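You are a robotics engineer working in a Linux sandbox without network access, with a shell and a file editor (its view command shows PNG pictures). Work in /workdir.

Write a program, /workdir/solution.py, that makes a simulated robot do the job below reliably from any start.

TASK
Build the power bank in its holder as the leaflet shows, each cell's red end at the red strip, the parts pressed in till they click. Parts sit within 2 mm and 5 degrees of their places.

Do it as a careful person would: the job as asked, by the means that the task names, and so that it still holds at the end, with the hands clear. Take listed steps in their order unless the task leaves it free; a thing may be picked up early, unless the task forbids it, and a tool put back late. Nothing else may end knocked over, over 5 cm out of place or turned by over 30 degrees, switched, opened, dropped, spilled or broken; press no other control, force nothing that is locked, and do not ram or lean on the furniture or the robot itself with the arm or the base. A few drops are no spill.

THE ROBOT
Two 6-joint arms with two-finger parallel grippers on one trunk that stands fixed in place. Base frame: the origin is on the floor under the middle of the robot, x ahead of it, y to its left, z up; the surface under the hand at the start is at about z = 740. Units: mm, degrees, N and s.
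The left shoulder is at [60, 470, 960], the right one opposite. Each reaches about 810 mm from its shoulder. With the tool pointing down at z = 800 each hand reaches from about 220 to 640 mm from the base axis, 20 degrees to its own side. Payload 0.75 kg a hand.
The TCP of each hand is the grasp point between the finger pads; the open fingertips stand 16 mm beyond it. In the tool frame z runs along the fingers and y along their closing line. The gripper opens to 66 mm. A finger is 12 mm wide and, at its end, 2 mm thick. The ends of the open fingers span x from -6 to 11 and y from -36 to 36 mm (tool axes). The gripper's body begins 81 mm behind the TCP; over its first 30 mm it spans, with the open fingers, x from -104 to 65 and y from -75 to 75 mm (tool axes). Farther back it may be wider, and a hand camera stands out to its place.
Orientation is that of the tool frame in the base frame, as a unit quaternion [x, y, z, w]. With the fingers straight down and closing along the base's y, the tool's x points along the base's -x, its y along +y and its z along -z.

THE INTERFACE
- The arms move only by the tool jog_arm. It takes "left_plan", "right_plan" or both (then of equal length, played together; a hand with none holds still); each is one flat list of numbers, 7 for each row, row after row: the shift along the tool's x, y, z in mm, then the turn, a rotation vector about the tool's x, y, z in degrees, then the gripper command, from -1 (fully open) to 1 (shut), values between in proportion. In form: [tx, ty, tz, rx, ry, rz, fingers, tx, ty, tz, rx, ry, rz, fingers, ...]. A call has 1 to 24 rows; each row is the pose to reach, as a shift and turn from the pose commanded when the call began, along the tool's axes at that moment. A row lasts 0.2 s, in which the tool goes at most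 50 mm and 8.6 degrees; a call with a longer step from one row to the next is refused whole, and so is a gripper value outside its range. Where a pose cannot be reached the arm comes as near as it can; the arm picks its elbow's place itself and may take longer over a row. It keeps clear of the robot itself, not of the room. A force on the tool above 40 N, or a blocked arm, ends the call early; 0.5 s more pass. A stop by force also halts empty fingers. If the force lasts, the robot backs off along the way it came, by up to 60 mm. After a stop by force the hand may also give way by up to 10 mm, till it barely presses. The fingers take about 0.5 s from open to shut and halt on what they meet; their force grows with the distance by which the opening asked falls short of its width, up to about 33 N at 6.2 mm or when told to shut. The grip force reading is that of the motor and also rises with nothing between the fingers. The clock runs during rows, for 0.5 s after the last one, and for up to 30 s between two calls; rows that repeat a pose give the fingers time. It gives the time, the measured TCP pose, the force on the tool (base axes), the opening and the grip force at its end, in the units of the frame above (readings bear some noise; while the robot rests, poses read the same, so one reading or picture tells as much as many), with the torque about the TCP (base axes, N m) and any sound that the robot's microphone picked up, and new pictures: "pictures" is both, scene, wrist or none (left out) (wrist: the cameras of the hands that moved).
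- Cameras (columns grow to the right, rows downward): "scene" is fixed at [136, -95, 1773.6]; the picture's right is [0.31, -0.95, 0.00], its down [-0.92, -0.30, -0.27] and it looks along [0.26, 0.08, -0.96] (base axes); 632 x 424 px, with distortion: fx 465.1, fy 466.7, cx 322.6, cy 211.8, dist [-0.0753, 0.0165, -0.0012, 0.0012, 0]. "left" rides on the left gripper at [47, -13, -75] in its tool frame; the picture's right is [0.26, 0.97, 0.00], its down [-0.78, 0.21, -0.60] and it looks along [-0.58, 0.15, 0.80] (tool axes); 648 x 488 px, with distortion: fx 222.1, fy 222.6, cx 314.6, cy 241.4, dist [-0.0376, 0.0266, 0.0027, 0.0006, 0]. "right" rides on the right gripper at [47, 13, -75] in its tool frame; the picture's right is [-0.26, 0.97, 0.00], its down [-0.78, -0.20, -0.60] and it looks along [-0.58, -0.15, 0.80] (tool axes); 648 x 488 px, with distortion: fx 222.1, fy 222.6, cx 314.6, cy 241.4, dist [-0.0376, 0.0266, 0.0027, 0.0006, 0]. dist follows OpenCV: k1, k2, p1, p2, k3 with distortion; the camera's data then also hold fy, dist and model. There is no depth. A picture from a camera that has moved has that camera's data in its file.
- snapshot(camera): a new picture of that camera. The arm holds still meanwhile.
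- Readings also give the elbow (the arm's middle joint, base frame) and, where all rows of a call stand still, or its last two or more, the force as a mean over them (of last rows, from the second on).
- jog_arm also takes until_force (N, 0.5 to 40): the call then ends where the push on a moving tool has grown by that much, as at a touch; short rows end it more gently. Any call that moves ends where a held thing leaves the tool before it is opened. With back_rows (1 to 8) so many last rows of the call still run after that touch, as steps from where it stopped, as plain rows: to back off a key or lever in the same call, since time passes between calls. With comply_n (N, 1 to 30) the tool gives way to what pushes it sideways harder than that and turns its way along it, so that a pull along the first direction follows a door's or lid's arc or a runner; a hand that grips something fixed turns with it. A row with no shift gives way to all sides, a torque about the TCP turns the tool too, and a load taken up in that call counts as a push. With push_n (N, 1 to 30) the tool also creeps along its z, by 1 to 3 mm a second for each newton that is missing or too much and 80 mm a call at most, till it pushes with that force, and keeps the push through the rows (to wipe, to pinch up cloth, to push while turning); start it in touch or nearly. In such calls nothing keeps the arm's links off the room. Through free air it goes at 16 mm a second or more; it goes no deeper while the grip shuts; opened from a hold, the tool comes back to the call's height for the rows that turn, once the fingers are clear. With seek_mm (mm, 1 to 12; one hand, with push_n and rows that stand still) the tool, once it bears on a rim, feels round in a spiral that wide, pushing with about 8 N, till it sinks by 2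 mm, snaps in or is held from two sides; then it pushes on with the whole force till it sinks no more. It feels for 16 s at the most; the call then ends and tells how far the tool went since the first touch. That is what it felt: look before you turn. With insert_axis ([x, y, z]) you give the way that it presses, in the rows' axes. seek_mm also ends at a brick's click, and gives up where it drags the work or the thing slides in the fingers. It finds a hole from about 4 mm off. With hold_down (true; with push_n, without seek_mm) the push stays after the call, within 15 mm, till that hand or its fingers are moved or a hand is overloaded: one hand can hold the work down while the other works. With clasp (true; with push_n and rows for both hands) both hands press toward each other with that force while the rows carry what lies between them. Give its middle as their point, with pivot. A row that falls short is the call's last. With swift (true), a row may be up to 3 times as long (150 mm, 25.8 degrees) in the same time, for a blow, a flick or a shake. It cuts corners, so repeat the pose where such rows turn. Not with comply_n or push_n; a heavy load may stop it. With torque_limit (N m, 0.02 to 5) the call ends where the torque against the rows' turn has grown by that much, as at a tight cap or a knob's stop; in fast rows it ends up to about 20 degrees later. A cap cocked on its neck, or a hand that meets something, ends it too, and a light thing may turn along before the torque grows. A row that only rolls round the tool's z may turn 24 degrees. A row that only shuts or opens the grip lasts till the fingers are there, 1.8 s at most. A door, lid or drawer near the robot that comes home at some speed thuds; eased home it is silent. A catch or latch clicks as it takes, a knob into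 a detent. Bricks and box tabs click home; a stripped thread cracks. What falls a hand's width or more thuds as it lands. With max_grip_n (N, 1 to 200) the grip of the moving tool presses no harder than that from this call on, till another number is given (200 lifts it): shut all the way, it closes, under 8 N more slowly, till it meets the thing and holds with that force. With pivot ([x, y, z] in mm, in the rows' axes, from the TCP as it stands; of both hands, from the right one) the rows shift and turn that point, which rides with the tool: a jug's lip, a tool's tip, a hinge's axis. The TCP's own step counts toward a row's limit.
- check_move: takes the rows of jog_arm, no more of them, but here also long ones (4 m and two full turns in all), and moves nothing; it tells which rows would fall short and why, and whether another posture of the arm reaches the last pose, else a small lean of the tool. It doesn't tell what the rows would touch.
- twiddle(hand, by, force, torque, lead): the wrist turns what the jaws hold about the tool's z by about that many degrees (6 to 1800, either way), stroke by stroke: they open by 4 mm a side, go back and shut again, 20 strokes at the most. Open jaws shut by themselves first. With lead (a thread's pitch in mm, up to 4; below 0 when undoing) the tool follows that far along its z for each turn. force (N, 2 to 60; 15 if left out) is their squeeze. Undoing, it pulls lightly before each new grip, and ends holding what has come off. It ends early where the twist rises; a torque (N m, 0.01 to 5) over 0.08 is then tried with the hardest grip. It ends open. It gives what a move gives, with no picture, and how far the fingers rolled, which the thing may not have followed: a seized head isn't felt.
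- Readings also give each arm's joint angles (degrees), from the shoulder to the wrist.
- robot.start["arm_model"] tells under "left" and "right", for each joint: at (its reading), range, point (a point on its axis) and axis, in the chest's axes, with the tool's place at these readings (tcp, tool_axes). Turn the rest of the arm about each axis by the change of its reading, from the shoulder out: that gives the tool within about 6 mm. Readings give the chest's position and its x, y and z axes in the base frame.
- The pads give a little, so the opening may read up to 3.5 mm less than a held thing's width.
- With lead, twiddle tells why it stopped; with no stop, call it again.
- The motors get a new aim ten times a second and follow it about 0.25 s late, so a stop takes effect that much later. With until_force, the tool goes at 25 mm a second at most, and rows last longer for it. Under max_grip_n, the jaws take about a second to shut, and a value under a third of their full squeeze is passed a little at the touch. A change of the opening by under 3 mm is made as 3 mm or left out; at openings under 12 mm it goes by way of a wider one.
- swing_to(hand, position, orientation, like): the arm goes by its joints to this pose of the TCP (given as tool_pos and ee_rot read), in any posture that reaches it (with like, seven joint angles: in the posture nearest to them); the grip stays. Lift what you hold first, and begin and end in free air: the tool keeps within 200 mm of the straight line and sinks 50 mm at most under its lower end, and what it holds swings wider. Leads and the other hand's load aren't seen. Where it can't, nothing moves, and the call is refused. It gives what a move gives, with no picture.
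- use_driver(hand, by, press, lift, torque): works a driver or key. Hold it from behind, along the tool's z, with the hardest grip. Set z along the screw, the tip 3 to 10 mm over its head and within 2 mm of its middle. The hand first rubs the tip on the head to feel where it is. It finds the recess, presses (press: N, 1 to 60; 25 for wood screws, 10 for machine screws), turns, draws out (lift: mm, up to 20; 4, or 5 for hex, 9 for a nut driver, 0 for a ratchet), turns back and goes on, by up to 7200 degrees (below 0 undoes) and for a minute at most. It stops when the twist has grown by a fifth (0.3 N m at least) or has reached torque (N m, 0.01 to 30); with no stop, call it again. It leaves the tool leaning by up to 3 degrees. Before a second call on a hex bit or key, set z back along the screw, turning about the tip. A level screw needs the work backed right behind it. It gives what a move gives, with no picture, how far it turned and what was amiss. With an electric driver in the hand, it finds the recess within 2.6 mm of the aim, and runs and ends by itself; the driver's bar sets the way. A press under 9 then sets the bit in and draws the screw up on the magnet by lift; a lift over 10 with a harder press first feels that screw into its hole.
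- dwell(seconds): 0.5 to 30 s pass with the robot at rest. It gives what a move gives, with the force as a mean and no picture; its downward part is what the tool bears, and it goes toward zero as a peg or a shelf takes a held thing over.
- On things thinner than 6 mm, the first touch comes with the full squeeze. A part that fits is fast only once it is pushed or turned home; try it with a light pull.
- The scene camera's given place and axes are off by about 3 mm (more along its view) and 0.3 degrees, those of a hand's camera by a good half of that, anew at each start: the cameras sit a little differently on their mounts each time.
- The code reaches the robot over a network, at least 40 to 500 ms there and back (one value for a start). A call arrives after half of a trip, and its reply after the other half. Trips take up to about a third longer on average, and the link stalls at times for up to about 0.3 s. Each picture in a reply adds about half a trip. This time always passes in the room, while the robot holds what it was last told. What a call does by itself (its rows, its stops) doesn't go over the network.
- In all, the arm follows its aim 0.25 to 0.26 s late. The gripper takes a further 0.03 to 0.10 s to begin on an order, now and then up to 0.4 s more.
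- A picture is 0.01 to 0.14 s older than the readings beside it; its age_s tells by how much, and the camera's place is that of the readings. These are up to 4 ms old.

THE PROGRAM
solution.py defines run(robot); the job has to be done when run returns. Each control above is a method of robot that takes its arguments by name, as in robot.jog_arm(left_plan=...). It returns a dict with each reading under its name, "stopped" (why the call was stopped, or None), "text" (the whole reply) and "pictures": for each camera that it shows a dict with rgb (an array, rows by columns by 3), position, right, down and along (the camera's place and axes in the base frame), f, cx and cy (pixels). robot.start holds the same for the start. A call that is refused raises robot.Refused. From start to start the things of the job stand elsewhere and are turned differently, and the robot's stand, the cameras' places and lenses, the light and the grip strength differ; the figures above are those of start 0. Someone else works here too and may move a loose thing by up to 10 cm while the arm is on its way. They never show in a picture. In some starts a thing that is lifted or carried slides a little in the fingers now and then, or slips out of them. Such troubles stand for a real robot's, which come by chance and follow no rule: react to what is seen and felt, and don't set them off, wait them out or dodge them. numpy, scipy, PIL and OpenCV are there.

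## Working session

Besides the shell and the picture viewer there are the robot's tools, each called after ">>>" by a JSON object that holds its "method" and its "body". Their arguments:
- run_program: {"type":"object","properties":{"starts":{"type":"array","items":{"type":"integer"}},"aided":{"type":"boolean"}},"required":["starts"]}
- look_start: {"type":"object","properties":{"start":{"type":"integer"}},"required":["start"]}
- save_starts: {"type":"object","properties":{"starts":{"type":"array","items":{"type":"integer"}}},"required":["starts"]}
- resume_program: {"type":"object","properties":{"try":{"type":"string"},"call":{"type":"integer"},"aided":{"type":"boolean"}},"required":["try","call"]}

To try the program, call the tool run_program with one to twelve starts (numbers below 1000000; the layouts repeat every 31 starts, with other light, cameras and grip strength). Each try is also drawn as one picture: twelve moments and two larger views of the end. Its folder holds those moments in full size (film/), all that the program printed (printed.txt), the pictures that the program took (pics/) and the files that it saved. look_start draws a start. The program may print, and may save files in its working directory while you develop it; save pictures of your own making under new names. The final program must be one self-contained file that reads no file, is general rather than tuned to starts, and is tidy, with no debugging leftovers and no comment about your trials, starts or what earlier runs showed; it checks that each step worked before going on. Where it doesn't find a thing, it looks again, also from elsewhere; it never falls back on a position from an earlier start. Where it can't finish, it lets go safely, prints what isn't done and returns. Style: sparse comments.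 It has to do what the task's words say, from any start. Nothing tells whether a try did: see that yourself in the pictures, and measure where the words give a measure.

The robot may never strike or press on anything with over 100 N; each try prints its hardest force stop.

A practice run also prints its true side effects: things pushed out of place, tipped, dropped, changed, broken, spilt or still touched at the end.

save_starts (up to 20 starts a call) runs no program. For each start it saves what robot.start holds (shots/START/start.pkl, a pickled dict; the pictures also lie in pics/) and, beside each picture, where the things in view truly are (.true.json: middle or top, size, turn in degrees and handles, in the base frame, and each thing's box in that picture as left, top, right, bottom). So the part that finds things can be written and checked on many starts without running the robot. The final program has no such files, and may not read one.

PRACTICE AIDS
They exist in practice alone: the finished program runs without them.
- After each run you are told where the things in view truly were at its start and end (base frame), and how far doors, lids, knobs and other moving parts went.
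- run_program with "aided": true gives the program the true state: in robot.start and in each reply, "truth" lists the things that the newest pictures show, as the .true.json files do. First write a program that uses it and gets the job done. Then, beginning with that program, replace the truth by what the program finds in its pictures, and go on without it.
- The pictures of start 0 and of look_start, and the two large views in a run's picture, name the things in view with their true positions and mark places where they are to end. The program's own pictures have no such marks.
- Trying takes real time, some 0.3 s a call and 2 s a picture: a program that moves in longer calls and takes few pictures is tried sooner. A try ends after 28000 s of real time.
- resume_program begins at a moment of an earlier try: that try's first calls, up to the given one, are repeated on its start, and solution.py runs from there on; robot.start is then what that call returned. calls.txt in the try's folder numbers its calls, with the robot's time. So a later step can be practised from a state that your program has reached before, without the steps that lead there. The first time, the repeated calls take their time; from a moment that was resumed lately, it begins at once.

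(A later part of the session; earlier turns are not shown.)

```bash
cd /workdir && cat src/h_hands.py
```

```text
# ---------------------------------------------------------------- taking and leaving parts

FORCES = (10, 18, 25, 31, 37, 42)
DITHERS = np.array([(0, 0, 0), (0, 0, 0), (0.7, 0, 0), (-0.7, 0, 0), (0, 0.7, 0), (0, -0.7, 0)])
PRESSED_FROM_ABOVE = {'cell': (8, [(x, 0, 8.1) for x in (0, -12, 12)]), 'charger': (0, [(0, y, -0.35) for y in (3, 6, 1)])}


def hover(arm, T, height):
    """Joint angles above a pose, drawn in toward the shoulder where the arm would be too straight."""
    inward = unit((arm.shoulder - T[:3, 3]) * (1, 1, 0))
    q = arm.joints_for(np.array([shifted(T, Z * height + inward * d) for d in range(0, 60, 3)]))
    return q[(strain(q) + np.arange(len(q)) * 0.5).argmin()]


def glide(arm, T, pictures='none', step=5, free=True):
    return move({arm: arm.line(T, step)}, pictures, free)


def rise(arm, height, pictures='none'):
    """Straight up out of the work, then on to a height."""
    path = np.vstack([arm.line(shifted(arm.tool, Z * min(height, 18)), 5), hover(arm, arm.tool, height)])
    return move({arm: path}, pictures, free=False)


def settle_at(arm, T, within=0.6, tries=3):
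    for _ in range(tries):
        if norm(arm.tip - apply(T, TIP)) > within:
            move({arm: arm.joints_for(T)})


def descend(arm, T, up):
    """Comes down onto a pose, and anew from a little above it where the sticky joints leave the tips off it."""
    for attempt in range(3):
        if attempt:
            glide(arm, shifted(T, up * 3.5), step=3)
        glide(arm, T, step=3)
        miss = arm.tip - apply(T, TIP)
        if -2 < miss @ up < 0.7 and norm(np.cross(miss, up)) < 1.3:
            return
    if miss @ up > 1:
        glide(arm, shifted(T, -up), step=3, free=False)


def squeeze(arm, grip, pictures='none'):
    arm.grip = grip
    return send({arm: [arm.aim] * 3}, pictures)


def ease(arm, part, force):
    """Takes the push off the fingers at the charger, where one would sink in beside the torch's socket and stick."""
    if part.name == 'charger':
        send({arm: [arm.aim + arm.give(arm.q, force * Z)] * 2})


def let_go(arm, room=8):
    """Opens the fingers; where they would wedge between the neighbours and take those along, less widely."""
    part = arm.held
    part.T, arm.held = arm.tool @ arm.hold, None
    for _ in range(3):
        squeeze(arm, arm.width + room)
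        if arm.opening > min(arm.grip, OPEN) - 1:
            return
        room = max(arm.opening - arm.width - 1, 2)
        squeeze(arm, 0)
        if part.name == 'cell' and room == 2:
            glide(arm, shifted(arm.tool, Z * 3), step=2, free=False)
    squeeze(arm, arm.width + 2)


def in_hand(bench, arm, loose):
    """How a held part may shift. Its own hand sees a thin one only edge-on, and cannot tell a small one's distance or turn."""
    axes, kind = arm.tool[:3, :3].T, arm.held.kind
    if kind.small and loose < 3:
        across = unit(np.cross(axes[1], arm.tip - arm.camera_at(arm.q)[:3, 3]))
        return freedom([arm.held], arm.tip, [1.5 * loose * across, 0.2 * axes[1]], 0)
    loose = 0.05 if kind.thin and arm.width < 5 and not bench.witness else loose
    return freedom([arm.held], arm.tip, axes * [[1.5 * loose], [0.2], [1.5 * loose]], axes * [[0.7], [3 * loose], [0.7]])


def gripped(arm):
    return max(arm.width - 4, 0.35) < arm.opening < arm.width + (-0.1 if arm.held.kind.small else 2.5)


def check_grip(arm):
    if not gripped(arm):
        raise Setback(f'the {arm.held.name} is not in the fingers as it should be')


def views_for(bench, arm):
    """The hand's view and that of the other hand if it watches, with the freedom of the latter."""
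    views = [bench.view(a) for a in (arm, bench.witness) if a]
    return views, [freedom([v], arm.tip, 0.4, 0.15) for v in views[1:]]


def find_hold(bench, arm, loose=1.0):
    """Fits the held part in the pictures."""
    check_grip(arm)
    (views, freedoms), part = views_for(bench, arm), arm.held
    if bench.witness:  # a plate's ends are too short to count in a general fit
        Fit([(views[1], bench.scene([part]))],
            [in_hand(bench, arm, 1), freedom([part], part.middle, [12 * part.T[:3, 0]], 0)], (20, 5, 36, 10))
        arm.hold = inv(arm.tool) @ part.T
    for size, reaches in ((loose, (10 * len(views), 5, 3)), (3, (30, 10, 5, 3))):
        bodies = bench.scene([part])
        Fit([(view, bodies) for view in views], [in_hand(bench, arm, size)] + freedoms, reaches)
        if share(part) > 0.35:
            arm.hold = inv(arm.tool) @ part.T
            return
    raise Setback(f'the {part.name} is not seen in the fingers')


def take_bearing(bench, arm, marks, size=1.0):
    """Fits the given things and the held part in the pictures, and corrects the arm's pose by them."""
    (views, freedoms), held = views_for(bench, arm), [arm.held] if arm.held else []
    view, camera, places, bodies = views[0], views[0].T, [b.T for b in marks], bench.scene(marks + held)
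    freedoms += [freedom([view] + view.fingers + held, arm.tip, size, size / 3)] + [in_hand(bench, arm, 0.4) for _ in held]
    freedoms += [freedom([b], b.middle, 0.5 if b is bench.holder else 0.25, (0, 0, 0.3)) for b in marks[1:]]
    Fit([(v, bodies) for v in views], freedoms, (20, 8, 3) if size > 2 else (9, 5, 3))
    for body, T in zip(marks, places):
        body.T = T
    if sum(b.support for b in marks) < max(100, 0.25 * sum(b.seen for b in marks)):
        return False
    if held and share(arm.held) > 0.3:
        arm.hold = inv(view.T @ inv(camera) @ arm.tool) @ arm.held.T
    arm.local = view.T @ inv(camera) @ arm.local
    return True


def post_witness(bench, arm, place, marks):
    """Sends the other hand to watch a long part from the side as it goes in."""
    other, target = bench.other(arm), place[:3, 3] + Z * 15
    away = unit((target - other.shoulder) * (1, 1, 0))
    across = unit(np.cross(place[:3, 0], Z))
    busy = bench.loaded(arm, arm.tool) + bench.loaded(arm, place @ inv(arm.hold))
    _, q = bench.viewpoint(other, target, 200, across * np.sign(across @ away) + 0.4 * away - Z * 1.1, busy)
    if q is not None:
        bench.travel(other, q, 'wrist')
        if take_bearing(bench, other, marks, 3):
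            bench.witness = other


def reach(bench, part, step, opening, up=Z, depth=0):
    """Steers the fingers to their place at a part by sight, and gives the pose that they were to take."""
    arm, others, views = step.arm, bench.things(part), []
    goal = leaned(part.T @ step.grip, step.lean)
    aside = goal[:3, :2] @ (-22, -24 * arm.sign) * (1, 1, 0)
    arm.grip = min(step.width + 24, OPEN)
    bench.travel(arm, hover(arm, shifted(goal, aside), 42), 'wrist')
    for size, height in ((4, 18), (1.5, 5)):
        views.append(bench.view(arm))
        views[-1].cover(others)
        refine(part, views, others, size, (20, 8, 3) if size > 2 else (10, 5, 3), True)
        goal = leaned(part.T @ step.grip, step.lean)
        if max(part.score, share(part) * part.kind.thin) < 0.4 or not np.isfinite(strain(arm.joints_for(goal))):
            raise Setback(f'the {part.name} is not where it was')
        arm.grip = opening
        glide(arm, shifted(goal, up * height), 'wrist' if size > 2 else 'none')
    settle_at(arm, shifted(goal, up * height), 1.2, 1)
    descend(arm, shifted(goal, -Z * depth), up)
    return goal


def grasp(bench, part, step, giver=None):
    arm = step.arm
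    part.T = part.kind.likes(giver.tool @ giver.hold if giver else part.T, step.T)
    up, depth = (-(part.T @ step.grip)[:3, 2], 1) if giver else (Z, 2 * part.prone)
    goal = reach(bench, part, step, step.width + part.kind.room, up, depth)
    off = inv(arm.tool) @ goal
    off = shifted(turned(np.eye(4), Y * turn_of(off), TIP), (apply(off, TIP) - TIP) * (1, 0, 1))
    ease(arm, part, 1.1)
    arm.held, arm.hold, arm.width, part.propped = part, off @ inv(step.grip), step.width, False
    try:
        squeeze(arm, 0)
    except Setback:
        arm.steady()


def lift(bench, arm, pictures='none'):
    """Raises the held part, after sliding it out where it lies under the lid's rim."""
    def room(shift, bodies):
        return clearance(bench.loaded(arm, shifted(arm.tool, shift))[::-1], bodies, 3)
    lid, around = [bench.named('lid')], bench.obstacles()
    if room(12 * Z, lid) < 1.5:
        shifts = (turn(Z * yaw) @ X * far + Z for far in range(6, 70, 6) for yaw in range(0, 360, 30))
        free = (s for s in shifts if room(s + 12 * Z, lid) > 2.9 and
                min(room(s * (u, u, 1), around) for u in (0.5, 1)) > min(room(Z, around), 0) - 1)
        glide(arm, shifted(arm.tool, next(free, Z)), step=3, free=False)
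    rise(arm, 35, pictures)


def pick(bench, part, step, giver=None):
    arm = step.arm
    grasp(bench, part, step, giver)
    if part.name == 'torch' and step.width < 13 and (arm.opening > 9.9) != (step.width > 11):
        arm.hold, arm.width = arm.hold @ flat(0, 0, 0, 90), 22 - step.width  # its sides differ too little for the camera
    check_grip(arm)
    if giver:
        let_go(giver, 14)
        glide(giver, giver.tool @ pose(-Z * 45), step=10, free=False)
        bench.park(giver)
        rise(arm, 5, 'wrist')
    else:
        lift(bench, arm, 'wrist')
    find_hold(bench, arm)


def hand_over(bench, part, step):
    bench.travel(step.arm, step.T @ inv(step.arm.hold))
    check_grip(step.arm)
    pick(bench, part, step.taker, step.arm)


def rest(bench, part, step):
    """Puts the held part down on the lid, to take it anew."""
    arm = step.arm
    bench.travel(arm, hover(arm, step.T @ inv(arm.hold), 15), 'wrist')
    check_grip(arm)
    if not take_bearing(bench, arm, [bench.named('lid')], 3):
        bench.parts.remove(bench.named('lid'))
        raise Setback('the lid is not where it was')
    glide(arm, shifted(step.T, Z * 4) @ inv(arm.hold))
    glide(arm, shifted(step.T, -Z * 0.8) @ inv(arm.hold), step=2, free=False)
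    let_go(arm, 10)
    part.T = resting(part.shape, part.T, apply(step.T, part.shape.points)[:, 2].min())
    rise(arm, 35)


def load(arm, forces, narrow=False):
    """Bears down with the tips, which are in touch, by steps of force till something clicks; then eases off again."""
    start, tip, lead, low, back = arm.aim, arm.tip, arm.give(arm.q, -Z), 0, np.zeros(6)
    with contextlib.suppress(Setback):
        for force in forces:
            if not arm.link.clicked:
                send({arm: start + back + np.outer(np.linspace(low, force, 4)[1:], lead)})
                low = force
                if narrow:  # the tips creep sideways under load
                    back += arm.joints_for(shifted(arm.tool, (tip - arm.tip) * (1, 1, 0))) - arm.joints_for(arm.tool)
        if low:
            send({arm: start + np.outer((0.5, 0), low * lead + back)})
    if arm.tip[2] > tip[2] + 10:
        arm.steady()


def stances(bench, arm, tip, step=3):
    """The tool's poses with its tips at a point and its jaws about level, and their costs."""
    R = turn(Z * heading(tip - arm.shoulder)) @ attitudes(step)
    R = R[np.abs(R[..., 2, 1]) < 0.3]
    T = pose(tip - R @ TIP, R)
    cost = bench.strain(arm, T) + (T[:, 2, 1] / 0.2) ** 2
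    ok = np.isfinite(cost) & ((T[:, 2, :3] @ PALM.points.T).min(1) + T[:, 2, 3] > TABLE + 6)
    return T[ok], cost[ok]


def pressing(bench, points):
    """The arm that reaches some points best with shut fingers, and its pose at the first of them."""
    def cost(option):
        arm, T = option
        return max(strain(arm.joints_for(shifted(T, p - points[0]))) for p in points) + \
            (angle_between(T[:3, 2], -Z) / 20) ** 2 + 0.5 * (arm.q[1] < 0)
    arm, T = min(((arm, pointed(arm, points[0], tilt)) for arm in bench.arms for tilt in range(0, 52, 4)), key=cost)
    arm.grip = 0
    return arm, T


def touch(bench, arm, T, marks):
    """Sets the fingers' ends on the surface at the tips of a pose."""
    T = shifted(T, Z * (5 * abs(T[2, 0]) + 2 * abs(T[2, 1])))
    if max(gap(arm.tool, T)) > 35:
        bench.park(bench.other(arm))
        bench.travel(arm, shifted(T, Z * 10), 'wrist')
    else:
        glide(arm, shifted(T, Z * 8), 'wrist')
    if arm.opening > arm.grip + 3:
        arm.grip = arm.opening + 4
        raise Setback('something is between the fingers')
    if not take_bearing(bench, arm, marks, 2.5):
        raise Setback('the work is not seen')
    glide(arm, shifted(T, Z * 4), step=2)
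    settle_at(arm, shifted(T, Z * 4), 0.8)
    glide(arm, shifted(T, -Z * 2), step=2, free=False)
    return T


def press(bench, arm, T, marks, narrow=False):
    """Presses on a part that lies in its place; true if it clicks."""
    bench.link.listen()
    touch(bench, arm, T, marks)
    load(arm, FORCES, narrow)
    rise(arm, 20)
    return bench.link.clicked


def press_home(bench, part, place, arm=None, tries=3):
    """Presses a part down into its place, with an arm as it stands or else with the best one; true if it clicks."""
    grip, points = PRESSED_FROM_ABOVE.get(part.name, (0, [Z * part.shape.middle[2]]))
    points = apply(place, part.shape.middle) + np.array(points[:tries])
    if arm:
        T = arm.tool
    else:
        options = [(cost + (angle_between(T[:3, 2], -Z) / 20) ** 2 - 100 * abs(T[1, 1]), arm, T)
                   for arm in bench.arms for T, cost in zip(*stances(bench, arm, points[0]))]
        if not options:
            raise Setback(f'the {part.name} cannot be pressed')
        _, arm, T = min(options, key=lambda option: option[0])
    arm.grip, lowest_corner = grip, apply(T, TIP) - T[:3, 0] * (4, 4, 0) * np.sign(T[2, 0]) * part.kind.small
    clicked = any(press(bench, arm, shifted(T, point - lowest_corner), bench.landmarks(part), part.kind.small) for point in points)
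    rise(arm, 30)
    return clicked


def line_up(bench, arm, marks, T):
    """Brings the held part to a pose by what the camera shows."""
    for _ in range(2):
        check_grip(arm)
        take_bearing(bench, arm, marks)
        goal = T @ inv(arm.hold)
        if norm((arm.tip - apply(goal, TIP)) * (1, 1, 0.3)) < 0.8 and gap(arm.tool, goal)[1] < 1:
            return
        glide(arm, goal, step=3)
        settle_at(arm, goal, 0.7, 2)
    if norm(arm.tip - apply(goal, TIP)) > 5:
        raise Setback('an arm is off its way')


def offset_in_touch(bench, arm, marks, place):
    """How far the held part's middle and its ends are from their places; since it touches, it cannot be lower than those."""
    check_grip(arm)
    take_bearing(bench, arm, marks)
    T, shape = arm.tool @ arm.hold, arm.held.shape
    ray = apply(T, shape.middle) - arm.camera_at(arm.q)[:3, 3]
    T = shifted(T, ray / ray[2] * np.clip(place[2, 3] - T[2, 3], 0, 4))
    arm.hold = inv(arm.tool) @ T
    points = np.outer((0, -1, 1), X * shape.high[0])
    return apply(T, points) - apply(place, points)


def way_in(part, place, drop, outward):
    """The legs by which a part goes into its place from just above it: each a row of poses and a force to bear with."""
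    entry = part.kind.entry
    if part.name == 'cell':  # the red end first, and against its strip
        stops = (-3.5, 8, entry + 8), (-3.5, 8, entry + 0.5), (2, 8, entry + 0.5), (2, 4, entry - 5), (0, 2, drop)
        return [([shifted(nosed(place, angle), (x, 0, z)) for x, angle, z in stops], 0 * Z)]
    if 'strip' in part.name:  # down on the ribs, and along them to the wall
        legs = [([(-1.2, entry + 2.5), (-1.2, entry - 1)], 0, 0), ([(-0.5, entry - 1.5)], 0.5, 1.5),
                ([(0.5, entry - 2)], 2, 1.5), ([(0.3, drop)], 1, 1.5)]
        return [([shifted(place, (outward * x, 0.7, z)) for x, z in stops], outward * X * aside - Z * down)
                for stops, aside, down in legs]
    return [([shifted(place, Z * z) for z in [entry + 2.5, entry - 3] + [drop - 1] * part.kind.thin], 0 * Z)]


def follow(arm, legs, shift):
    """Takes the held part slowly along legs."""
    for poses, arm.push in legs:
        tools = [arm.tool] + [shifted(T, shift) @ inv(arm.hold) for T in poses]
        move({arm: np.vstack([arm.line(B, 2, A) for A, B in zip(tools, tools[1:])])}, free=False)
    arm.push = np.zeros(3)


def lower(bench, arm, marks, place, drop):
    """Lowers the held part into its place, and presses a small one home; false if that does not work."""
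    part, kind, pressed = arm.held, arm.held.kind, 0
    legs = way_in(part, place, drop, np.sign(place[0, 3] - bench.shell.T[0, 3]))
    above = legs[0][0].pop(0)
    for attempt, dither in enumerate(DITHERS):
        if kind.thin and attempt:
            find_hold(bench, arm)
        if attempt and strain(arm.joints_for(place @ inv(arm.hold))) > 40:
            raise Setback(f'the {part.name} has shifted in the fingers')
        if kind.thin or not attempt:
            glide(arm, shifted(above, Z * 5) @ inv(arm.hold), 'wrist')
        line_up(bench, arm, marks, shifted(above, dither))
        follow(arm, legs, dither)
        load(arm, [4] * (part.name != 'cell'))
        off = offset_in_touch(bench, arm, marks, place)
        if bench.link.clicked or norm(off[0, :2]) < 2 + kind.thin / 2 and off[0, 2] < drop + 3.5 + kind.thin and \
                off[:, 2].max() < (kind.entry - 1.2 if kind.thin else max(drop + 5, kind.entry - 4)):
            load(arm, FORCES if kind.small else FORCES[:kind.thin])
            pressed += 1
            if bench.link.clicked or not kind.small:
                return True
        glide(arm, shifted(arm.tool, Z * (kind.entry + 4 + 10 * kind.thin - off[:, 2].min())), 'wrist', 3, False)
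        if pressed == 3:
            break
    if part.name == 'button' and pressed == 3:  # its ends look alike, but only one of them fits
        arm.hold = arm.hold @ (kind.symmetries[1] if (arm.tool @ arm.hold)[2, 2] > 0 else UPRIGHT)
        part.symmetries = kind.symmetries[::2]
    else:
        part.failures += 1 + kind.small
    return False


def seat(bench, part, step):
    arm, kind, marks, hold = step.arm, part.kind, bench.landmarks(part), step.arm.hold
    bench.travel(arm, hover(arm, step.T @ inv(hold), kind.entry + 22), 'wrist')
    find_hold(bench, arm)
    if not take_bearing(bench, arm, marks, 3):
        raise Setback('the shell is not seen')
    if kind.thin:
        post_witness(bench, arm, step.T, marks)
        find_hold(bench, arm)
    place = nosed(kind.likes(step.T, step.T @ inv(hold) @ arm.hold), -kind.nose / 2)
    drop = drop_for(bench, part, place @ inv(arm.hold), arm.width, 3) if kind.entry > 5 else 0
    if drop is None or not np.isfinite(strain(arm.joints_for(place @ inv(arm.hold)))) or gap(hold, arm.hold)[1] > 12:
        raise Setback(f'the {part.name} has shifted in the fingers')
    bench.link.listen()
    if not lower(bench, arm, marks, place, drop):
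        raise Setback(f'the {part.name} does not go in')
    ease(arm, part, 2.5)
    let_go(arm, 8 if kind.thin else 4)
    rise(arm, 20)
    arm.steady()
    if kind.thin or bench.link.clicked:
        rise(arm, 30)
    elif not press_home(bench, part, place, None if part.name == 'charger' else arm):
        raise Setback(f'the {part.name} does not click')
    part.T = place
    if kind.thin and not in_place(bench, part):
        raise Setback(f'the {part.name} is not in its place')
    part.seated = True


def overhang(part, place):
    """How far the two ends of a long part are from their places."""
    ends = np.outer(SIDES, np.eye(3)[part.shape.high.argmax()] * (part.shape.high.max() - 2)) + 12 * Z * part.kind.thin
    return apply(inv(place) @ part.T, ends) - ends


def in_place(bench, part):
    """Tells by a look whether a part stands where it has been put."""
    place, across = part.T, part.T[:3, 1] * part.kind.thin
    view = bench.look(part.middle, 130, across * np.sign(across @ (part.middle - bench.shell.middle)) - 1.2 * Z)
    Fit([(view, bench.scene(bench.landmarks() + [part]))],
        [freedom([view], part.middle, 3, 1), freedom([part], part.middle, 1.5, 1.5)], (20, 8, 3))
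    view.cover(bench.things(part))
    if part.name == 'gauge':  # in its socket, its sides are in deep shade
        shows = top_shown(part, view) > 0.3
    else:
        shows = part.kind.thin or part.kind.marks.agreement(part.T[None], [view])[0][0] > 0.2
    off, part.T = overhang(part, place), place
    return shows and share(part) > 0.4 and norm(off).max() < 2.5 + 2 * (not part.kind.thin)
```

```bash
cd /workdir && cat src/f_bench.py
```

```text
# ---------------------------------------------------------------- the bench: what is where, and moving about

PARK = np.array([0, -10, 115, 0, 65, 0.0])
DOWN = np.diag([-1.0, 1, -1])
BEHIND = Shape([Solid([(x + 0.4 * z, y, z) for x in (215, 400) for y in (-600, 900) for z in (0, 300)], PALE, True)], 400)
BESIDE = Shape([box(-300, 215, 530, 900, 0, 90, PALE, True)], 400)


def attitudes(step):
    """A grid of the tool's swings, tilts and rolls."""
    swing, tilt, roll = np.mgrid[-60:61:5 * step, 0:55:step, 0:360:5 * step]
    return spin(2, swing) @ spin(1, -tilt) @ DOWN @ spin(2, roll)


def strain(q):
    """How awkward a posture is; endless where the joints do not allow it."""
    _, shoulder, elbow, forearm, wrist, roll = np.moveaxis(q, -1, 0)
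    points, _, T = linkage(np.zeros(3), q)
    (x, y, _), (back_x, back_y, back_z) = np.moveaxis(points[..., 3, :], -1, 0), np.moveaxis(T[..., :3, :] @ (-104, 0, -96, 1), -1, 0)
    from_body = np.min([(np.hypot(x + SHOULDER[0], SHOULDER[1] - abs(y)) - 200) / 2.5, (x - 115) / 2,
                        np.maximum(back_x - 135, back_z + 130), np.hypot(back_x, back_y) - 150], 0)
    excesses = ((58 - elbow) / 12, (42 - elbow) / 3, (28 - wrist) / 8, (shoulder - 62) / 4, (abs(roll) - 158) / 8, abs(forearm) / 70,
                (22 - from_body) / 4)
    return np.where(((q > LOWEST) & (q < HIGHEST)).all(-1) & (from_body > 0), (np.maximum(excesses, 0) ** 2).sum(0), np.inf)


def pointed(arm, tip, tilt, roll=0.0, swing=0.0):
    """The tool with its tips at a point, leaning away from the shoulder."""
    R = turn(Z * (heading(np.asarray(tip) - arm.shoulder) + swing)) @ turn(-Y * tilt) @ DOWN @ turn(Z * (roll + swing))
    return pose(tip - R @ TIP, R)


def lowest(bodies):
    return min(apply(b.T, b.shape.points)[:, 2].min() for b in bodies)


def has_room(part, things):
    """False where a find coincides with a known thing."""
    others = [b for b in things if b.shape not in TRAYS or part.shape in TRAYS]
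    return clearance([part], others, 1) > -5 and all(b.distances(part.middle[None], 1)[0] > 0 for b in others)


class Bench:
    def __init__(self, robot):
        self.link = Link(robot)
        self.arms = [Arm(self.link, side) for side in ('left', 'right')]
        self.holder, self.shell = (Body(SHAPES[name], flat(520, 0, TABLE, 0)) for name in ('holder', 'shell'))
        self.parts, self.stands, self.sightings, self.tried, self.witness = [], [], [], [], None

    def other(self, arm):
        return self.arms[arm is self.arms[0]]

    def named(self, name):
        return next((p for p in self.parts if p.name == name), None)

    def things(self, but=None):
        return [self.holder, self.shell] + [p for p in self.parts if p is not but and all(p is not arm.held for arm in self.arms)]

    def landmarks(self, part=None):
        """The things to steer by at the holder, first the one that takes a part."""
        marks = [self.shell, self.holder] + [p for p in self.parts if p.seated]
        return sorted(marks, key=lambda b: not (part and part.name in SOCKETS and b.shape is SHAPES['charger']))

    def obstacles(self, but=None):
        return self.things(but) + self.stands + [Body(BEHIND, self.holder.T), Body(BESIDE, self.holder.T)]

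    def on_mat(self, points):
        """Which points lie well within the table's edges."""
        return (np.abs(points[..., :2] - self.holder.T[:2, 3]) < (185, 290)).all(-1)

    def strain(self, arm, T):
        """How awkward poses of the tool are, the more so where they have been tried before; endless beyond a limit."""
        tries = sum((a is arm) & (norm(T[:, :3, 3] - P[:3, 3]) < 25) & ((T[:, :3, :3] * P[:3, :3]).sum((1, 2)) > 2.88)
                    for a, P in self.tried)
        cost = np.maximum(strain(arm.joints_for(T)), strain(arm.joints_for(shifted(T, Z * 15)))) + 2 * tries ** 2
        return np.where(cost < 40, cost, np.inf)

    def loaded(self, arm, T):
        return hand(T, max(arm.opening, arm.grip)) + ([Body(arm.held.shape, T @ arm.hold)] if arm.held else [])

    def way(self, arm, q):
        """A joint path to q that arches over what is in between."""
        around = self.obstacles() + self.loaded(self.other(arm), self.other(arm).tool)

        def room(posture):
            bodies = self.loaded(arm, arm.tool_at(posture))
            return min(clearance(bodies, around, 20), lowest(bodies) - TABLE - 14)
        ends = room(arm.q) - 2, room(q) - 2
        far, angle = gap(arm.tool, arm.tool_at(q))
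        u = np.linspace(0, 1, int(max(far / 30, angle / 6, np.abs(q - arm.q).max() / 6)) + 4)[1:]
        u = (u + u * u * (3 - 2 * u)) / 2
        need = np.minimum(18, np.minimum(ends[0] + 2 * far * u, ends[1] + 2 * far * (1 - u)))
        best = None
        for lift, fold in ((0, 0), (3, 0), (6, 0), (10, 4), (15, 10), (22, 20), (32, 30)):
            path = arm.q + np.outer(u, q - arm.q) + np.outer(np.sin(np.pi * u).clip(0) ** 0.7, (0, -lift - fold / 2, fold, 0, 0, 0))
            worst = min(room(p) - n for p, n in zip(path, need))
            if best is None or worst > best[0]:
                best = worst, path
            if worst >= 0:
                break
        return best[1]

    def travel(self, arm, goal, pictures='none'):
        q = arm.joints_for(goal) if np.ndim(goal) == 2 else goal
        if not np.isfinite(strain(q)):
            raise Setback('a pose is out of reach')
        if norm(arm.tool_at(q)[:3, 3] - arm.tool[:3, 3]) > 90:
            arm.local = np.eye(4)
        try:
            move({arm: self.way(arm, q)}, pictures, wait=2)
        except Setback:
            self.tried += [(arm, arm.tool_at(q))] * 2
            raise

    def park(self, arm):
        self.witness = None
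        q = np.r_[PARK[:5], np.clip(arm.q[5], -150, 150)]
        if np.abs(q - arm.q).max() > 5:
            self.travel(arm, q)

    def viewpoint(self, arm, target, distance, direction, busy=()):
        """The cost and the posture at which the camera sees a point clear of the fingers, looking about along a direction."""
        R = np.tile(turn(Z * heading(target - arm.shoulder)) @ attitudes(3)[::2, ::3].reshape(-1, 3, 3), (3, 1, 1))
        rays, farther = R @ arm.mount[:3, :3] @ unit(np.array([0, -0.4, 1])), np.repeat([0, 20, 45], len(R) // 3)
        T = pose(target - rays * (distance + farther)[:, None] - R @ arm.mount[:3, 3], R)
        q, around = arm.joints_for(T), self.obstacles()
        cost = self.strain(arm, T) + (norm(rays - unit(direction)) / 0.25) ** 2 + np.abs(q - arm.q).max(1) / 100 + farther / 20
        outline = np.vstack([apply(b.T, b.shape.points) for b in hand(np.eye(4), arm.grip)])
        cost[(T[:, 2, :3] @ outline.T).min(1) + T[:, 2, 3] < TABLE + 22] = np.inf
        for k in np.argsort(cost)[:200]:
            bodies = hand(T[k], arm.grip)
            if np.isfinite(cost[k]) and clearance(bodies, around, 11) > 10 and clearance(bodies, busy, 26) > 25:
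                return cost[k], q[k]
        return np.inf, None

    def view(self, arm):
        other = self.other(arm)
        if arm.side not in arm.reply.get('pictures', {}) or arm.reply['t'] < other.reply['t']:
            reply = self.link.call('snapshot', camera=arm.side)
            arm.reply = dict(arm.reply, t=max(arm.reply['t'], other.reply['t']), pictures=reply['pictures'])
        hands = hand(arm.tool, arm.opening)[:2] + hand(other.tool, other.opening)
        view = View(arm.reply['pictures'][arm.side], arm.camera_at(arm.q), arm.gain, hands)
        arm.gain, view.arm, view.q = view.gain, arm, arm.q
        return view

    def look(self, target, distance, direction=-Z, arms=None):
        """A view of a point, taken by the arm that does it best."""
        arms = arms or [arm for arm in self.arms if not arm.held]
        options = [(*self.viewpoint(arm, np.array(target, float), distance, direction), arm) for arm in arms]
        _, q, arm = min(options, key=lambda option: option[0] + 2 * (option[2].q[1] < 0))
        if q is None:
            raise Setback('no posture gives a view')
        self.park(self.other(arm))
        self.travel(arm, q, 'wrist')
        return self.view(arm)

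    def scene(self, fitted):
        """All things, with only the given ones fitted."""
        for arm in self.arms:
            if arm.held:
                arm.held.T = arm.tool @ arm.hold
        bodies = [self.holder, self.shell] + self.parts
        for body in bodies:
            body.fitted = body in fitted
        return bodies

    # ------------------------------------------------------------ calibration

    def find_mount(self, arm):
        """Finds the camera's place on the hand from the outlines of the fingers."""
        views = []
        for arm.grip in (24, 45, OPEN):
            send({arm: [arm.aim] * 3}, 'wrist')
            views.append(View(arm.reply['pictures'][arm.side], arm.mount, fingers=hand(np.eye(4), arm.opening, True)[:2]))
        Fit([(view, []) for view in views], [freedom(views, arm.mount[:3, 3], 2, 0.2)], (12, 5, 3))
        arm.mount = views[0].T

    def find_holder(self):
        for arm, y in itertools.product(self.arms, (0, 120, -120)):
            view = self.look((490, y, TABLE), 290, arms=[arm])
            view.cover([])
            kind = KINDS['holder']
            places = candidates(kind, kind.lies, [view], [], lambda p: norm(p[:, :2] - (500, 0)) < 300, 3)
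            if self.sight(arm, [flat(*T[:2, 3], TABLE, heading(T[:3, 0])) for T in places]):
                self.holder.T = view.T @ self.sightings[-1][2]
                self.holder.T = flat(*self.holder.T[:2, 3], TABLE, heading(self.holder.T[:3, 0]))
                return self.calibrate()
        raise GiveUp('the holder was not found')

    def sight(self, arm, guesses=None):
        """Fits the holder in the arm's picture, to learn from it where the arm truly is."""
        view, place, fits = self.view(arm), self.holder.T, []
        starts = {mover: mover.T for mover in [view] + view.fingers}
        size, reaches = ((2.5, 0.8), (12, 5, 3)) if guesses is None else ((10, 3), (30, 12, 6, 3))
        for T in [place] if guesses is None else [G @ pose(Y * bays * 22) for G in guesses for bays in range(-2, 3)]:
            self.holder.T = self.shell.T = T
            fit = Fit([(view, self.scene([self.holder, self.shell]))],
                      [freedom(list(starts), arm.tip, *size),
                       freedom([self.shell], self.shell.middle, (0.4, 0.4, 0), (0, 0, 0.2))], reaches)
            if share(self.holder) > 0.5 and self.holder.support + self.shell.support > 300:
                fits.append((share(self.holder) + share(self.shell), self.sighting(fit, view)))
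            for mover, start in starts.items():
                mover.T = start
        self.holder.T = self.shell.T = place
        if fits:
            self.sightings.append(max(fits, key=lambda fit: fit[0])[1])
        return bool(fits)

    def sighting(self, fit, view):
        doubt = fit.doubt(view, self.holder.middle) + np.diag([0.3] * 3 + [0.15] * 3) ** 2
        return view.arm, view.q, inv(view.T) @ self.holder.T, np.linalg.inv(np.linalg.cholesky(doubt))

    def sight_afar(self, views):
        """Carries the calibration farther out by way of the trays and the lid."""
        for name in ('short tray', 'long tray', 'lid'):
            self.seek(name, views)
        for part in self.parts:
            part.T = flat(*part.T[:3, 3], heading(part.T[:3, 0]))
        bodies = self.scene(self.things())
        freedoms = [freedom([view] + view.fingers, view.T[:3, 3], 4, 1) for view in views]
        for view, free in zip(views, freedoms):
            Fit([(view, bodies)], [free], (14, 6))
        freedoms += [freedom([p], p.middle, (5, 5, 3 * (p.shape not in TRAYS)), (0, 0, 2)) for p in self.parts]
        fit, before = Fit([(view, bodies) for view in views], freedoms, (7, 5, 3), 400), self.holder.T
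        self.sightings += [self.sighting(fit, view) for view in views]
        self.calibrate()
        for mover in self.parts + views + [finger for view in views for finger in view.fingers]:
            mover.T = self.holder.T @ inv(before) @ mover.T

    def calibrate(self):
        """Adjusts the arms' errors and the holder's place to all sightings of the holder."""
        count, start = len(ERROR_SIZES), self.holder.T
        groups = [[np.array(column) for column in zip(*(s[1:] for s in self.sightings if s[0] is arm))] for arm in self.arms]

        def holder_at(x):
            return start @ flat(30 * x[-3], 30 * x[-2], 0, 5 * x[-1])

        def misses(x):
            found = [x]
            for k, (arm, group) in enumerate(zip(self.arms, groups)):
                if group:
                    q, relative, weight = group
                    E = arm.camera_at(q, x[k * count:(k + 1) * count] * ERROR_SIZES) @ relative @ inv(holder_at(x))
                    miss = np.c_[apply(E, self.holder.middle) - self.holder.middle, turn_of(E)]
                    found.append((weight @ miss[..., None]).ravel())
            return np.concatenate(found)
        x = np.r_[np.concatenate([arm.error / ERROR_SIZES for arm in self.arms]), 0, 0, 0]
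        for _ in range(3):
            r = misses(x)
            J = np.array([(misses(x + 1e-3 * d) - r) / 1e-3 for d in np.eye(len(x))]).T
            w = np.where(np.arange(len(r)) < len(x), 1, (1 + (r / 4) ** 2) ** -0.25)
            x = x - np.linalg.lstsq(J * w[:, None], r * w, rcond=None)[0]
        for k, arm in enumerate(self.arms):
            arm.error = x[k * count:(k + 1) * count] * ERROR_SIZES
        self.holder.T = self.shell.T = holder_at(x)

    def tour(self, arm):
        """Looks at the holder in several postures."""
        self.park(self.other(arm))
        stops = (-150, 0, 130), (-90, 30, 90), (-30, -30, 110), (30, 25, 90), (90, -30, 80), (150, 10, 100)
        for roll, swing, height in stops[::1 if arm.q[5] < 0 else -1]:
            outward = unit(self.holder.middle - arm.shoulder) * (1, 1, 0)
            tip = self.holder.middle + Z * (height - 15) - outward * (20 + 60 * (abs(roll) < 60))
            options = np.array([arm.joints_for(pointed(arm, tip, tilt, roll, swing * s))
                                for tilt in range(10, 55, 5) for s in (1, 0.5, 0)])
            cost = strain(options) + np.arange(len(options)) * 0.1 + np.arange(len(options)) % 3
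            if np.isfinite(cost.min()):
                self.travel(arm, options[cost.argmin()], 'wrist')
                if self.sight(arm, [self.holder.T] if sum(s[0] is arm for s in self.sightings) < 3 else None):
                    self.calibrate()

    # ------------------------------------------------------------ keeping track of the loose things

    def region(self, name):
        """Where on the table a kind of thing is looked for; the neighbour's kit and the leaflet lie beyond."""
        x, y = self.holder.T[:2, 3]
        far, left = x + (180 if KINDS[name].small else 210), y + (540 if name == 'cell' else 345)
        return lambda p: (p[:, 0] > 240) & (p[:, 0] < far) & (p[:, 1] > y - 470) & (p[:, 1] < left)

    def take_stock(self, views):
        """Checks the known things against the views and looks in them for the missing ones."""
        for part in [p for p in self.things()[2:] if not p.seated]:
            others, T = self.things(part), part.T
            for view in views:
                view.cover(others)
            if part.kind.marks.agreement(T[None], views)[1][0] > 0.5:
                refine(part, views, others, 2)
                if part.score < 0.35:
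                    self.parts.remove(part)
        for name in list(KINDS)[1:]:
            self.seek(name, views)

    def seek(self, name, views):
        kind, (tray, rack) = KINDS[name], RACKS.get(name, (None, None))
        while wanted := kind.count - sum(p.name == name for p in self.parts):
            found = search(name, views, self.things(), None, hints=[p.T @ rack for p in self.parts if p.name == tray])
            count = len(self.parts)
            for lies in [kind.lies[:2]] + [LEANING] * (name == 'cell'):
                found = found or [p for p in search(name, views, self.things(), self.region(name), wanted, lies)
                                  if has_room(p, self.things())]
            for part in found:
                if len(self.parts) < count + wanted and has_room(part, self.things()):
                    self.parts.append(part)
            if len(self.parts) == count:
                return

    def examine(self, part):
        """Looks closely at a part, from several sides where its top has to be told; false if it is not there."""
        kind, others, middle = part.kind, self.things(part), part.middle
        facing = part.T[:3, 1] * (1, 1, 0) * np.sign(part.T[0, 1]) * kind.thin
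        view = self.look(middle, 105 + part.shape.radius / 2, facing - Z)
        found = search(part.name, [view], others, lambda p: norm((p - middle)[:, :2]) < 25 + part.shape.radius / 2, hints=[part.T])
        if found and 'strip' in part.name:  # its contacts look alike
            found = search(part.name, [view], others, None, hints=[found[0].T @ pose(X * shift) for shift in (0, -22, 22, -44, 44)])
        if not found or not has_room(found[0], [p for p in self.parts if p.seated and p.name == part.name]):
            return False
        part.T, part.propped = found[0].T, False
        levels = [z for z in levels_of(others) if borne(part.middle[None, :2], others, z)[0]]
        level = min(levels, key=lambda z: abs(z - part.foot), default=part.foot)
        if kind.small or (kind.thin or part.name == 'cell') and abs(part.T[2, 0]) < 0.04 and part.foot < level + 6 * kind.thin:
            part.T = lowered(part, view, level)
        if kind.thin:
            fits = [fit_ends(part.name, T, view, others, depth) for T in (part.T, found[0].T) for depth in (0.5, 3)]
            part.T = max(fits, key=lambda fit: fit.score - 0.02 * abs(fit.foot - level)).T
        if part.name in ('torch', 'gauge'):
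            find_lean(part, self.find_top(part, [view], level), others)
        return True

    def find_top(self, part, views, level):
        """Tells by looks from several sides which way round a block lies, and gives all the views."""
        kind, others, yaw = part.kind, self.things(part), heading(max(part.T[:2, :3].T, key=norm))
        ways = [Part(part.name, flat(0, 0, 0, yaw + quarter) @ lie) for lie in kind.lies for quarter in range(0, 360, 90)]
        ways = [w for k, w in enumerate(ways) if all(gap(kind.likes(v.T, w.T), w.T)[1] > 5 for v in ways[:k])]
        (totals, outlines, signs), faced, view = np.zeros((3, len(ways))), [], views[0]
        for way in ways:
            way.T = shifted(way.T, part.middle - way.middle)
            way.T = lowered(way, view, level)
        while True:
            for k, way in enumerate(ways):
                refine(way, [view], others, 2.5, (14, 6, 3))
                totals[k] += way.score - 0.2 * (way.T[2, 2] < -0.5)
                outlines[k] += share(way)
                signs[k] += top_shown(way, view)
                way.T = lowered(way, view, level)
            signs[outlines < 0.8 * outlines.max()] = 0  # a face in deep shade may look like the display
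            order = np.argsort(-totals - 1.5 * signs)
            part.T = ways[order[0]].T
            if len(faced) > 3 or faced and signs[order[0]] > 0.5 and outlines[order[0]] > 0.78 * len(views):
                return views
            sides = [ways[k].T[:3, 2] * (1, 1, 0) for k in order] + [X, Y, -X, -Y]
            faced.append(next(unit(s) for s in sides if norm(s) > 0.5 and all(unit(s) @ f < 0.7 for f in faced)))
            views.append(view := self.look(part.middle, 105, -faced[-1] - Z))
            view.cover(others)

    def look_round(self, point):
        self.take_stock([self.look(point, 190, np.r_[slant, -1]) for slant in ((0.5, 0.3), (0, -0.3))])

    def survey(self, slant=(0, 0)):
        views = []
        for arm, (x, y) in itertools.product(self.arms, ((110, 40), (90, 230), (-120, 260), (-140, 40))):
            arm.grip = arm.grip if arm.held else OPEN
            with contextlib.suppress(Setback):
                views.append(self.look(self.holder.T[:3, 3] + (x, y * arm.sign, 0), 230, np.r_[slant, -1], None if arm.held else [arm]))
        return views
```

```bash
cd /workdir && cat src/i_lid.py src/j_job.py; cat mk; cat e
```

```text
# ---------------------------------------------------------------- the lid, which is too wide for one hand

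CLASP = 6.0
STAND = Shape([box(-32, 32, -77, 77, -20, 11, PALE, True)], 20)


def clasp_for(bench, arm, lid, places):
    """The tool's pose in the lid's frame with the pad of the outer finger on the arm's own end of the lid."""
    options, around = [], bench.obstacles(lid)
    for tilt, lean, flip in itertools.product(range(16, 48, 4), range(-24, 25, 4), SIDES):
        z = turn(-Y * lean) @ turn(-X * tilt * arm.sign) @ -Z
        x = unit(np.cross(z, Y)) * flip
        R = np.c_[x, np.cross(z, x), z]
        T = pose((0, 92 * arm.sign, 6) - R @ (TIP + Y * OPEN / 2 * np.sign(R[1, 1]) * arm.sign), R)
        options.append((strain(arm.joints_for(places @ T)).max() + (lean / 10) ** 2 + ((tilt - 15) / 15) ** 2 + (x[0] < 0), T))
    for cost, T in sorted(options, key=lambda option: option[0]):
        hands = [hand(P @ T, OPEN) for P in places]
        if np.isfinite(cost) and all(clearance(h[2:], around) > 5 and clearance(h[:2], around) > 1 for h in hands):
            return T
    raise GiveUp('the lid cannot be reached')


def carry(holds, poses, step=8, pictures='wrist', free=True):
    """Takes both hands through poses of the lid."""
    paths = {arm: [arm.tool] + [T @ hold for T in poses] for arm, hold in holds.items()}
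    counts = [int(max(max(np.divide(gap(*tools[k:k + 2]), (step, 3))) for tools in paths.values())) + 2 for k in range(len(poses))]
    move({arm: arm.joints_for(np.array([blend(A, B, u) for A, B, n in zip(tools, tools[1:], counts) for u in np.arange(1, n + 1) / n]))
          for arm, tools in paths.items()}, pictures, free, 2)


def find_lid(bench, lid, holds, marks=()):
    """Fits the lid between the hands, corrects their poses by the marks, and gives their poses in its frame."""
    views, bodies = [bench.view(arm) for arm in bench.arms], bench.scene([lid, *marks])
    cameras = [view.T for view in views]
    T = blend(*(arm.tool @ inv(hold) for arm, hold in holds.items()), 0.5)
    span, own = bench.arms[0].tip - bench.arms[1].tip, np.subtract(*(apply(T @ hold, TIP) for hold in holds.values()))
    lid.T = turned(T, np.degrees(np.cross(unit(own), unit(span))), apply(T, lid.shape.middle))
    for size in (1.5, 4):
        freedoms = [freedom([view], arm.tip, 0.9, 0.3) for view, arm in zip(views, bench.arms)]
        freedoms += [freedom([lid], lid.middle, size, lid.T[:3, :3].T * [[size / 2], [1.5 * size], [size / 2]])]
        freedoms += [freedom(views + [lid], lid.middle, 2, 0.6)] * bool(marks)
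        Fit([(view, bodies) for view in views], freedoms, (int(10 * size), 8, 3))
        if share(lid) > 0.55:
            for arm, view, camera in zip(bench.arms, views, cameras):
                arm.local = view.T @ inv(camera) @ arm.local
            return {arm: inv(lid.T) @ arm.tool for arm in bench.arms}
    raise Setback('the lid is not between the hands')


def bear(bench, lid, force):
    """Changes the force with which the hands press on the lid's ends."""
    aims = {}
    for arm in bench.arms:
        push = -lid.T[:3, 1] * arm.sign * force
        aims[arm] = arm.aim + np.outer(np.r_[np.linspace(0, 1, 8)[1:], 1], arm.give(arm.q, push - arm.push))
        arm.push = push
    send(aims, 'wrist')


def lay_lid(bench, lid, place):
    """Carries the lid between both hands and sets it on the shell."""
    raised, above = flat(*lid.T[:2, 3], place[2, 3] + 28, heading(lid.T[:3, 0])), shifted(place, Z * 28)
    places = np.array([lid.T, *(blend(raised, above, u) for u in np.linspace(0, 1, 7)), place])
    holds, marks = {arm: clasp_for(bench, arm, lid, places) for arm in bench.arms}, bench.landmarks()

    def backed(distance):
        return {arm: shifted(hold, Y * arm.sign * distance) for arm, hold in holds.items()}
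    for arm in sorted(bench.arms, key=lambda arm: -arm.q[1]):
        arm.grip = OPEN
        bench.travel(arm, shifted(lid.T @ backed(10)[arm], Z * 30), 'wrist')
        if not take_bearing(bench, arm, [lid], 4):
            raise Setback('the lid is not where it was')
    carry(backed(6), [lid.T])
    if not all([take_bearing(bench, arm, [lid]) for arm in bench.arms]):
        raise Setback('the lid is not where it was')
    for distance in (3, 2.5, 0):
        carry(backed(distance), [lid.T], 2, 'none', distance > 0)
    bear(bench, lid, CLASP)
    holds = find_lid(bench, lid, holds)
    if abs(lid.T[2, 3] - TABLE - 20) < 4 and gap(lid.T, place)[0] > 50:
        bench.stands.append(Body(STAND, lid.T))
    carry(holds, [shifted(lid.T, Z * 18), raised], 5)
    holds = find_lid(bench, lid, holds)
    carry(holds, [above], 10)
    for height in (16, 8, 6, 6, 6, 6):
        holds = find_lid(bench, lid, holds, marks)
        off = overhang(lid, place)
        if np.abs(off[:, :2]).max() < 1.3 and off[:, 2].max() < 10:
            break
        carry(holds, [shifted(place, Z * height)], 3)
    carry(holds, [place], 2, free=False)
    holds = find_lid(bench, lid, holds, marks)
    bear(bench, lid, 0)
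    carry(backed(10), [lid.T, shifted(lid.T, Z * 28)], 4, 'none', False)


def inspect_lid(bench, lid):
    view = bench.look(lid.middle, 150, X - Z)
    bench.shell.T = bench.holder.T
    Fit([(view, bench.scene([lid, bench.shell, bench.holder]))],
        [freedom([view], lid.middle, 3, 1), freedom([lid], lid.middle, (2.5, 2.5, 1), (0.5, 1, 1.5)),
         freedom([bench.shell], bench.shell.middle, (0.5, 0.5, 0), (0, 0, 0.25))], (20, 8, 4, 3))
    if share(lid) < 0.5:
        raise Setback('the lid is not on the shell')


def wipe(bench, lid, side, end):
    """Tips a corner of the lid that hangs over down beside the shell's lip, and draws it in against that."""
    corner, inner = apply(lid.T, [(side * 29, end * 82, 13), (0, end * 53, 13)])
    arm, T = pressing(bench, [corner, inner])
    T = touch(bench, arm, T, [lid])
    for arm.push, shift in ((-4 * Z, 0), (2 * unit(inner - corner) - 4 * Z, 0.8)):
        glide(arm, shifted(T, (inner - corner) * shift), step=3, free=False)
    arm.push = np.zeros(3)
    rise(arm, 20)


def close(bench, lid, place):
    """Gets the lid onto the shell, squares it up and presses it home."""
    if np.abs(overhang(lid, bench.shell.T @ place)).max() > 9:
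        lay_lid(bench, lid, bench.shell.T @ place)
    wiped = 0
    for attempt in range(9):
        inspect_lid(bench, lid)
        off = overhang(lid, bench.shell.T @ place)
        if np.abs(off).max() > 9:
            break
        if np.abs(off[:, :2]).max() > 0.9 and wiped < 2 or attempt and not wiped:
            end = int(off[:, 1].mean() > 0) if abs(off[:, 1].mean()) > 0.7 else np.abs(off[:, 0]).argmax()
            wipe(bench, lid, np.sign(off[end, 0]), SIDES[end])
            wiped += 1
        elif press(bench, *pressing(bench, [apply(lid.T, Z * 13)]), [lid]):
            lid.seated = True
            return
        else:
            wiped = 0
    raise Setback('the lid does not click')


# ---------------------------------------------------------------- the job

def prepare(bench):
    """Calibrates the arms on the holder and finds the loose things."""
    for _ in range(3):
        with contextlib.suppress(Setback):
            for arm in bench.arms:
                arm.steady()
                bench.park(arm)
                bench.find_mount(arm)
            bench.find_holder()
            for arm in bench.arms:
                bench.tour(arm)
            views = bench.survey()
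            bench.sight_afar(views)
            return bench.take_stock(views)
    raise GiveUp('the table could not be looked over')


def locate(bench, name):
    """The next loose part of a kind, made sure of by a close look."""
    for slant in ((0, 0), (0.6, 0), (0, 0.6), (0, -0.6), None):
        for _ in range(4):
            loose = [p for p in bench.parts if p.name == name and not p.seated]
            if not loose:
                break
            part = min(loose, key=lambda p: norm(p.middle - bench.holder.middle) + 500 * p.failures)
            if bench.examine(part):
                return part
            bench.parts.remove(part)
            bench.look_round(part.middle)
        if slant:
            bench.take_stock(bench.survey(slant))
    raise GiveUp(f'no {name} was found')


def recover(bench):
    """Gets both hands into free air after a setback, and gives the parts that they have lost."""
    lost = []
    for arm in bench.arms:
        arm.push = np.zeros(3)
        if arm.held and (not gripped(arm) or arm.stops > 1 or arm.held is bench.other(arm).held and gripped(bench.other(arm))):
            part = arm.held
            let_go(arm, 14)
            lost += [part] * (part is not bench.other(arm).held)
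    for arm in sorted(bench.arms, key=lambda arm: arm.held is not None):
        if arm.tip[2] < TABLE + 70:
            rise(arm, 40)
        arm.steady()
        if not arm.held:
            bench.park(arm)
    return lost


def missing_clicks(bench):
    return sum(p.seated and not p.kind.thin for p in bench.parts) - bench.link.clicks


def lies_in(part, place):
    off = overhang(part, part.kind.likes(place, part.T))
    return norm(off[:, :2]).max() < 6 and off[:, 2].max() < 15


def fallen_in(bench, name, place):
    """A small part that is lost, if it stands in its socket."""
    if KINDS[name].small and not bench.named(name):
        part = Part(name, place)
        bench.parts.append(part)
        if in_place(bench, part):
            return part
        bench.parts.remove(part)
    return None


def put_in(bench, name, place):
    """Takes a part to its place step by step, planning anew after each, till it is seated."""
    part, amiss, stuck, bench.tried = None, False, 0, []
    for _ in range(40):
        try:
            if amiss:
                part, amiss = None, False
                for lost in recover(bench):
                    bench.parts.remove(lost)
                    bench.look_round(lost.middle * (1, 1, 0) + Z * TABLE)
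            if not bench.named('lid'):
                locate(bench, 'lid')
            bearer, goal = next((arm for arm in bench.arms if arm.held), None), bench.shell.T @ place
            part = bearer.held if bearer else part or fallen_in(bench, name, goal) or locate(bench, name)
            if name == 'lid':
                return close(bench, part, place)
            if not bearer and lies_in(part, goal) and (missing_clicks(bench) < 0 or not part.kind.thin and press_home(bench, part, goal)):
                part.T, part.seated = goal, True
                return
            steps = None if part.propped and not stuck else Planner(bench, part, goal).plan()
            if bearer and (steps is None or part.failures > 1):
                set_down(bench, bearer)
                part.failures, part = 0, None
            elif steps is None:
                part.failures += 1
                if part.failures > 1:
                    stuck += not (part.kind.small and fetch(bench, part) or not part.kind.thin and shove(bench, part))
                    part.failures = 1
                if stuck > 2:
                    raise GiveUp(f'there is no way to take the {name} to its place')
                part = None
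            else:
                step = steps[0]
                bench.tried += [(s.arm, leaned(s.T @ s.grip, s.lean)) for s in (step, step.taker) if s]
                bench.park(bench.other(step.arm))
                {'pick': pick, 'rest': rest, 'pass': hand_over, 'seat': seat}[step.what](bench, part, step)
                if part.seated:
                    return
        except (Setback, ValueError):  # the latter where a fit has nothing to go by
            amiss = True
        if any(arm.stops > 4 for arm in bench.arms):
            raise GiveUp('a hand is caught')
    raise GiveUp(f'the {name} would not go in')


def look_over(bench):
    """After a pop: presses home again what still lies in its place, and takes the others for lost."""
    seated = sorted((p for p in bench.parts if p.seated and not p.kind.thin), key=lambda p: (p.name == 'charger', -p.middle[1]))
    for part in seated:
        with contextlib.suppress(Setback):
            covered = part.name == 'charger' and any(p.name == 'gauge' and p.seated for p in bench.parts)
            if missing_clicks(bench) > 0 and not covered:
                recover(bench)
                if in_place(bench, part):
                    press_home(bench, part, part.T, tries=1)
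                else:
                    bench.parts.remove(part)
                    bench.look_round(part.middle)


def undone(bench):
    """The steps whose parts are not in their places."""
    return [(name, place) for name, place in STEPS if not any(
        p.seated and p.name == name and norm(p.middle - apply(bench.shell.T @ place, p.shape.middle)) < 10 for p in bench.parts)]


def build(bench):
    prepare(bench)
    for _ in range(2 * len(STEPS)):
        put_in(bench, *undone(bench)[0])
        if not undone(bench):
            return
        look_over(bench)


def withdraw(bench):
    """Leaves the hands empty and clear of the work."""
    for _ in range(3):
        try:
            recover(bench)
            for arm in bench.arms:
                if arm.held:
                    set_down(bench, arm)
                    bench.park(arm)
            return
        except Setback:
            continue


def run(robot):
    bench = Bench(robot)
    try:
        build(bench)
    except (GiveUp, Setback) as trouble:
        print(f'Stopped, since {trouble}.')
    withdraw(bench)
    if undone(bench):
        print(f'Not put in: {", ".join(name for name, _ in undone(bench))}.')
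    else:
        print('The power bank is built' + (', but a part in it has come loose.' if missing_clicks(bench) > 0 else '.'))
#!/bin/bash
# mk runner "cfg dict"
cd /workdir; echo "CFG=dict($2)" > /tmp/cfg.py; python dev/build.py dev/rec.py dev/trace.py /tmp/cfg.py dev/$1.py; python -c "import solution"
#!/bin/bash
(cat /workdir/dev/ed.py; cat) | python -
```

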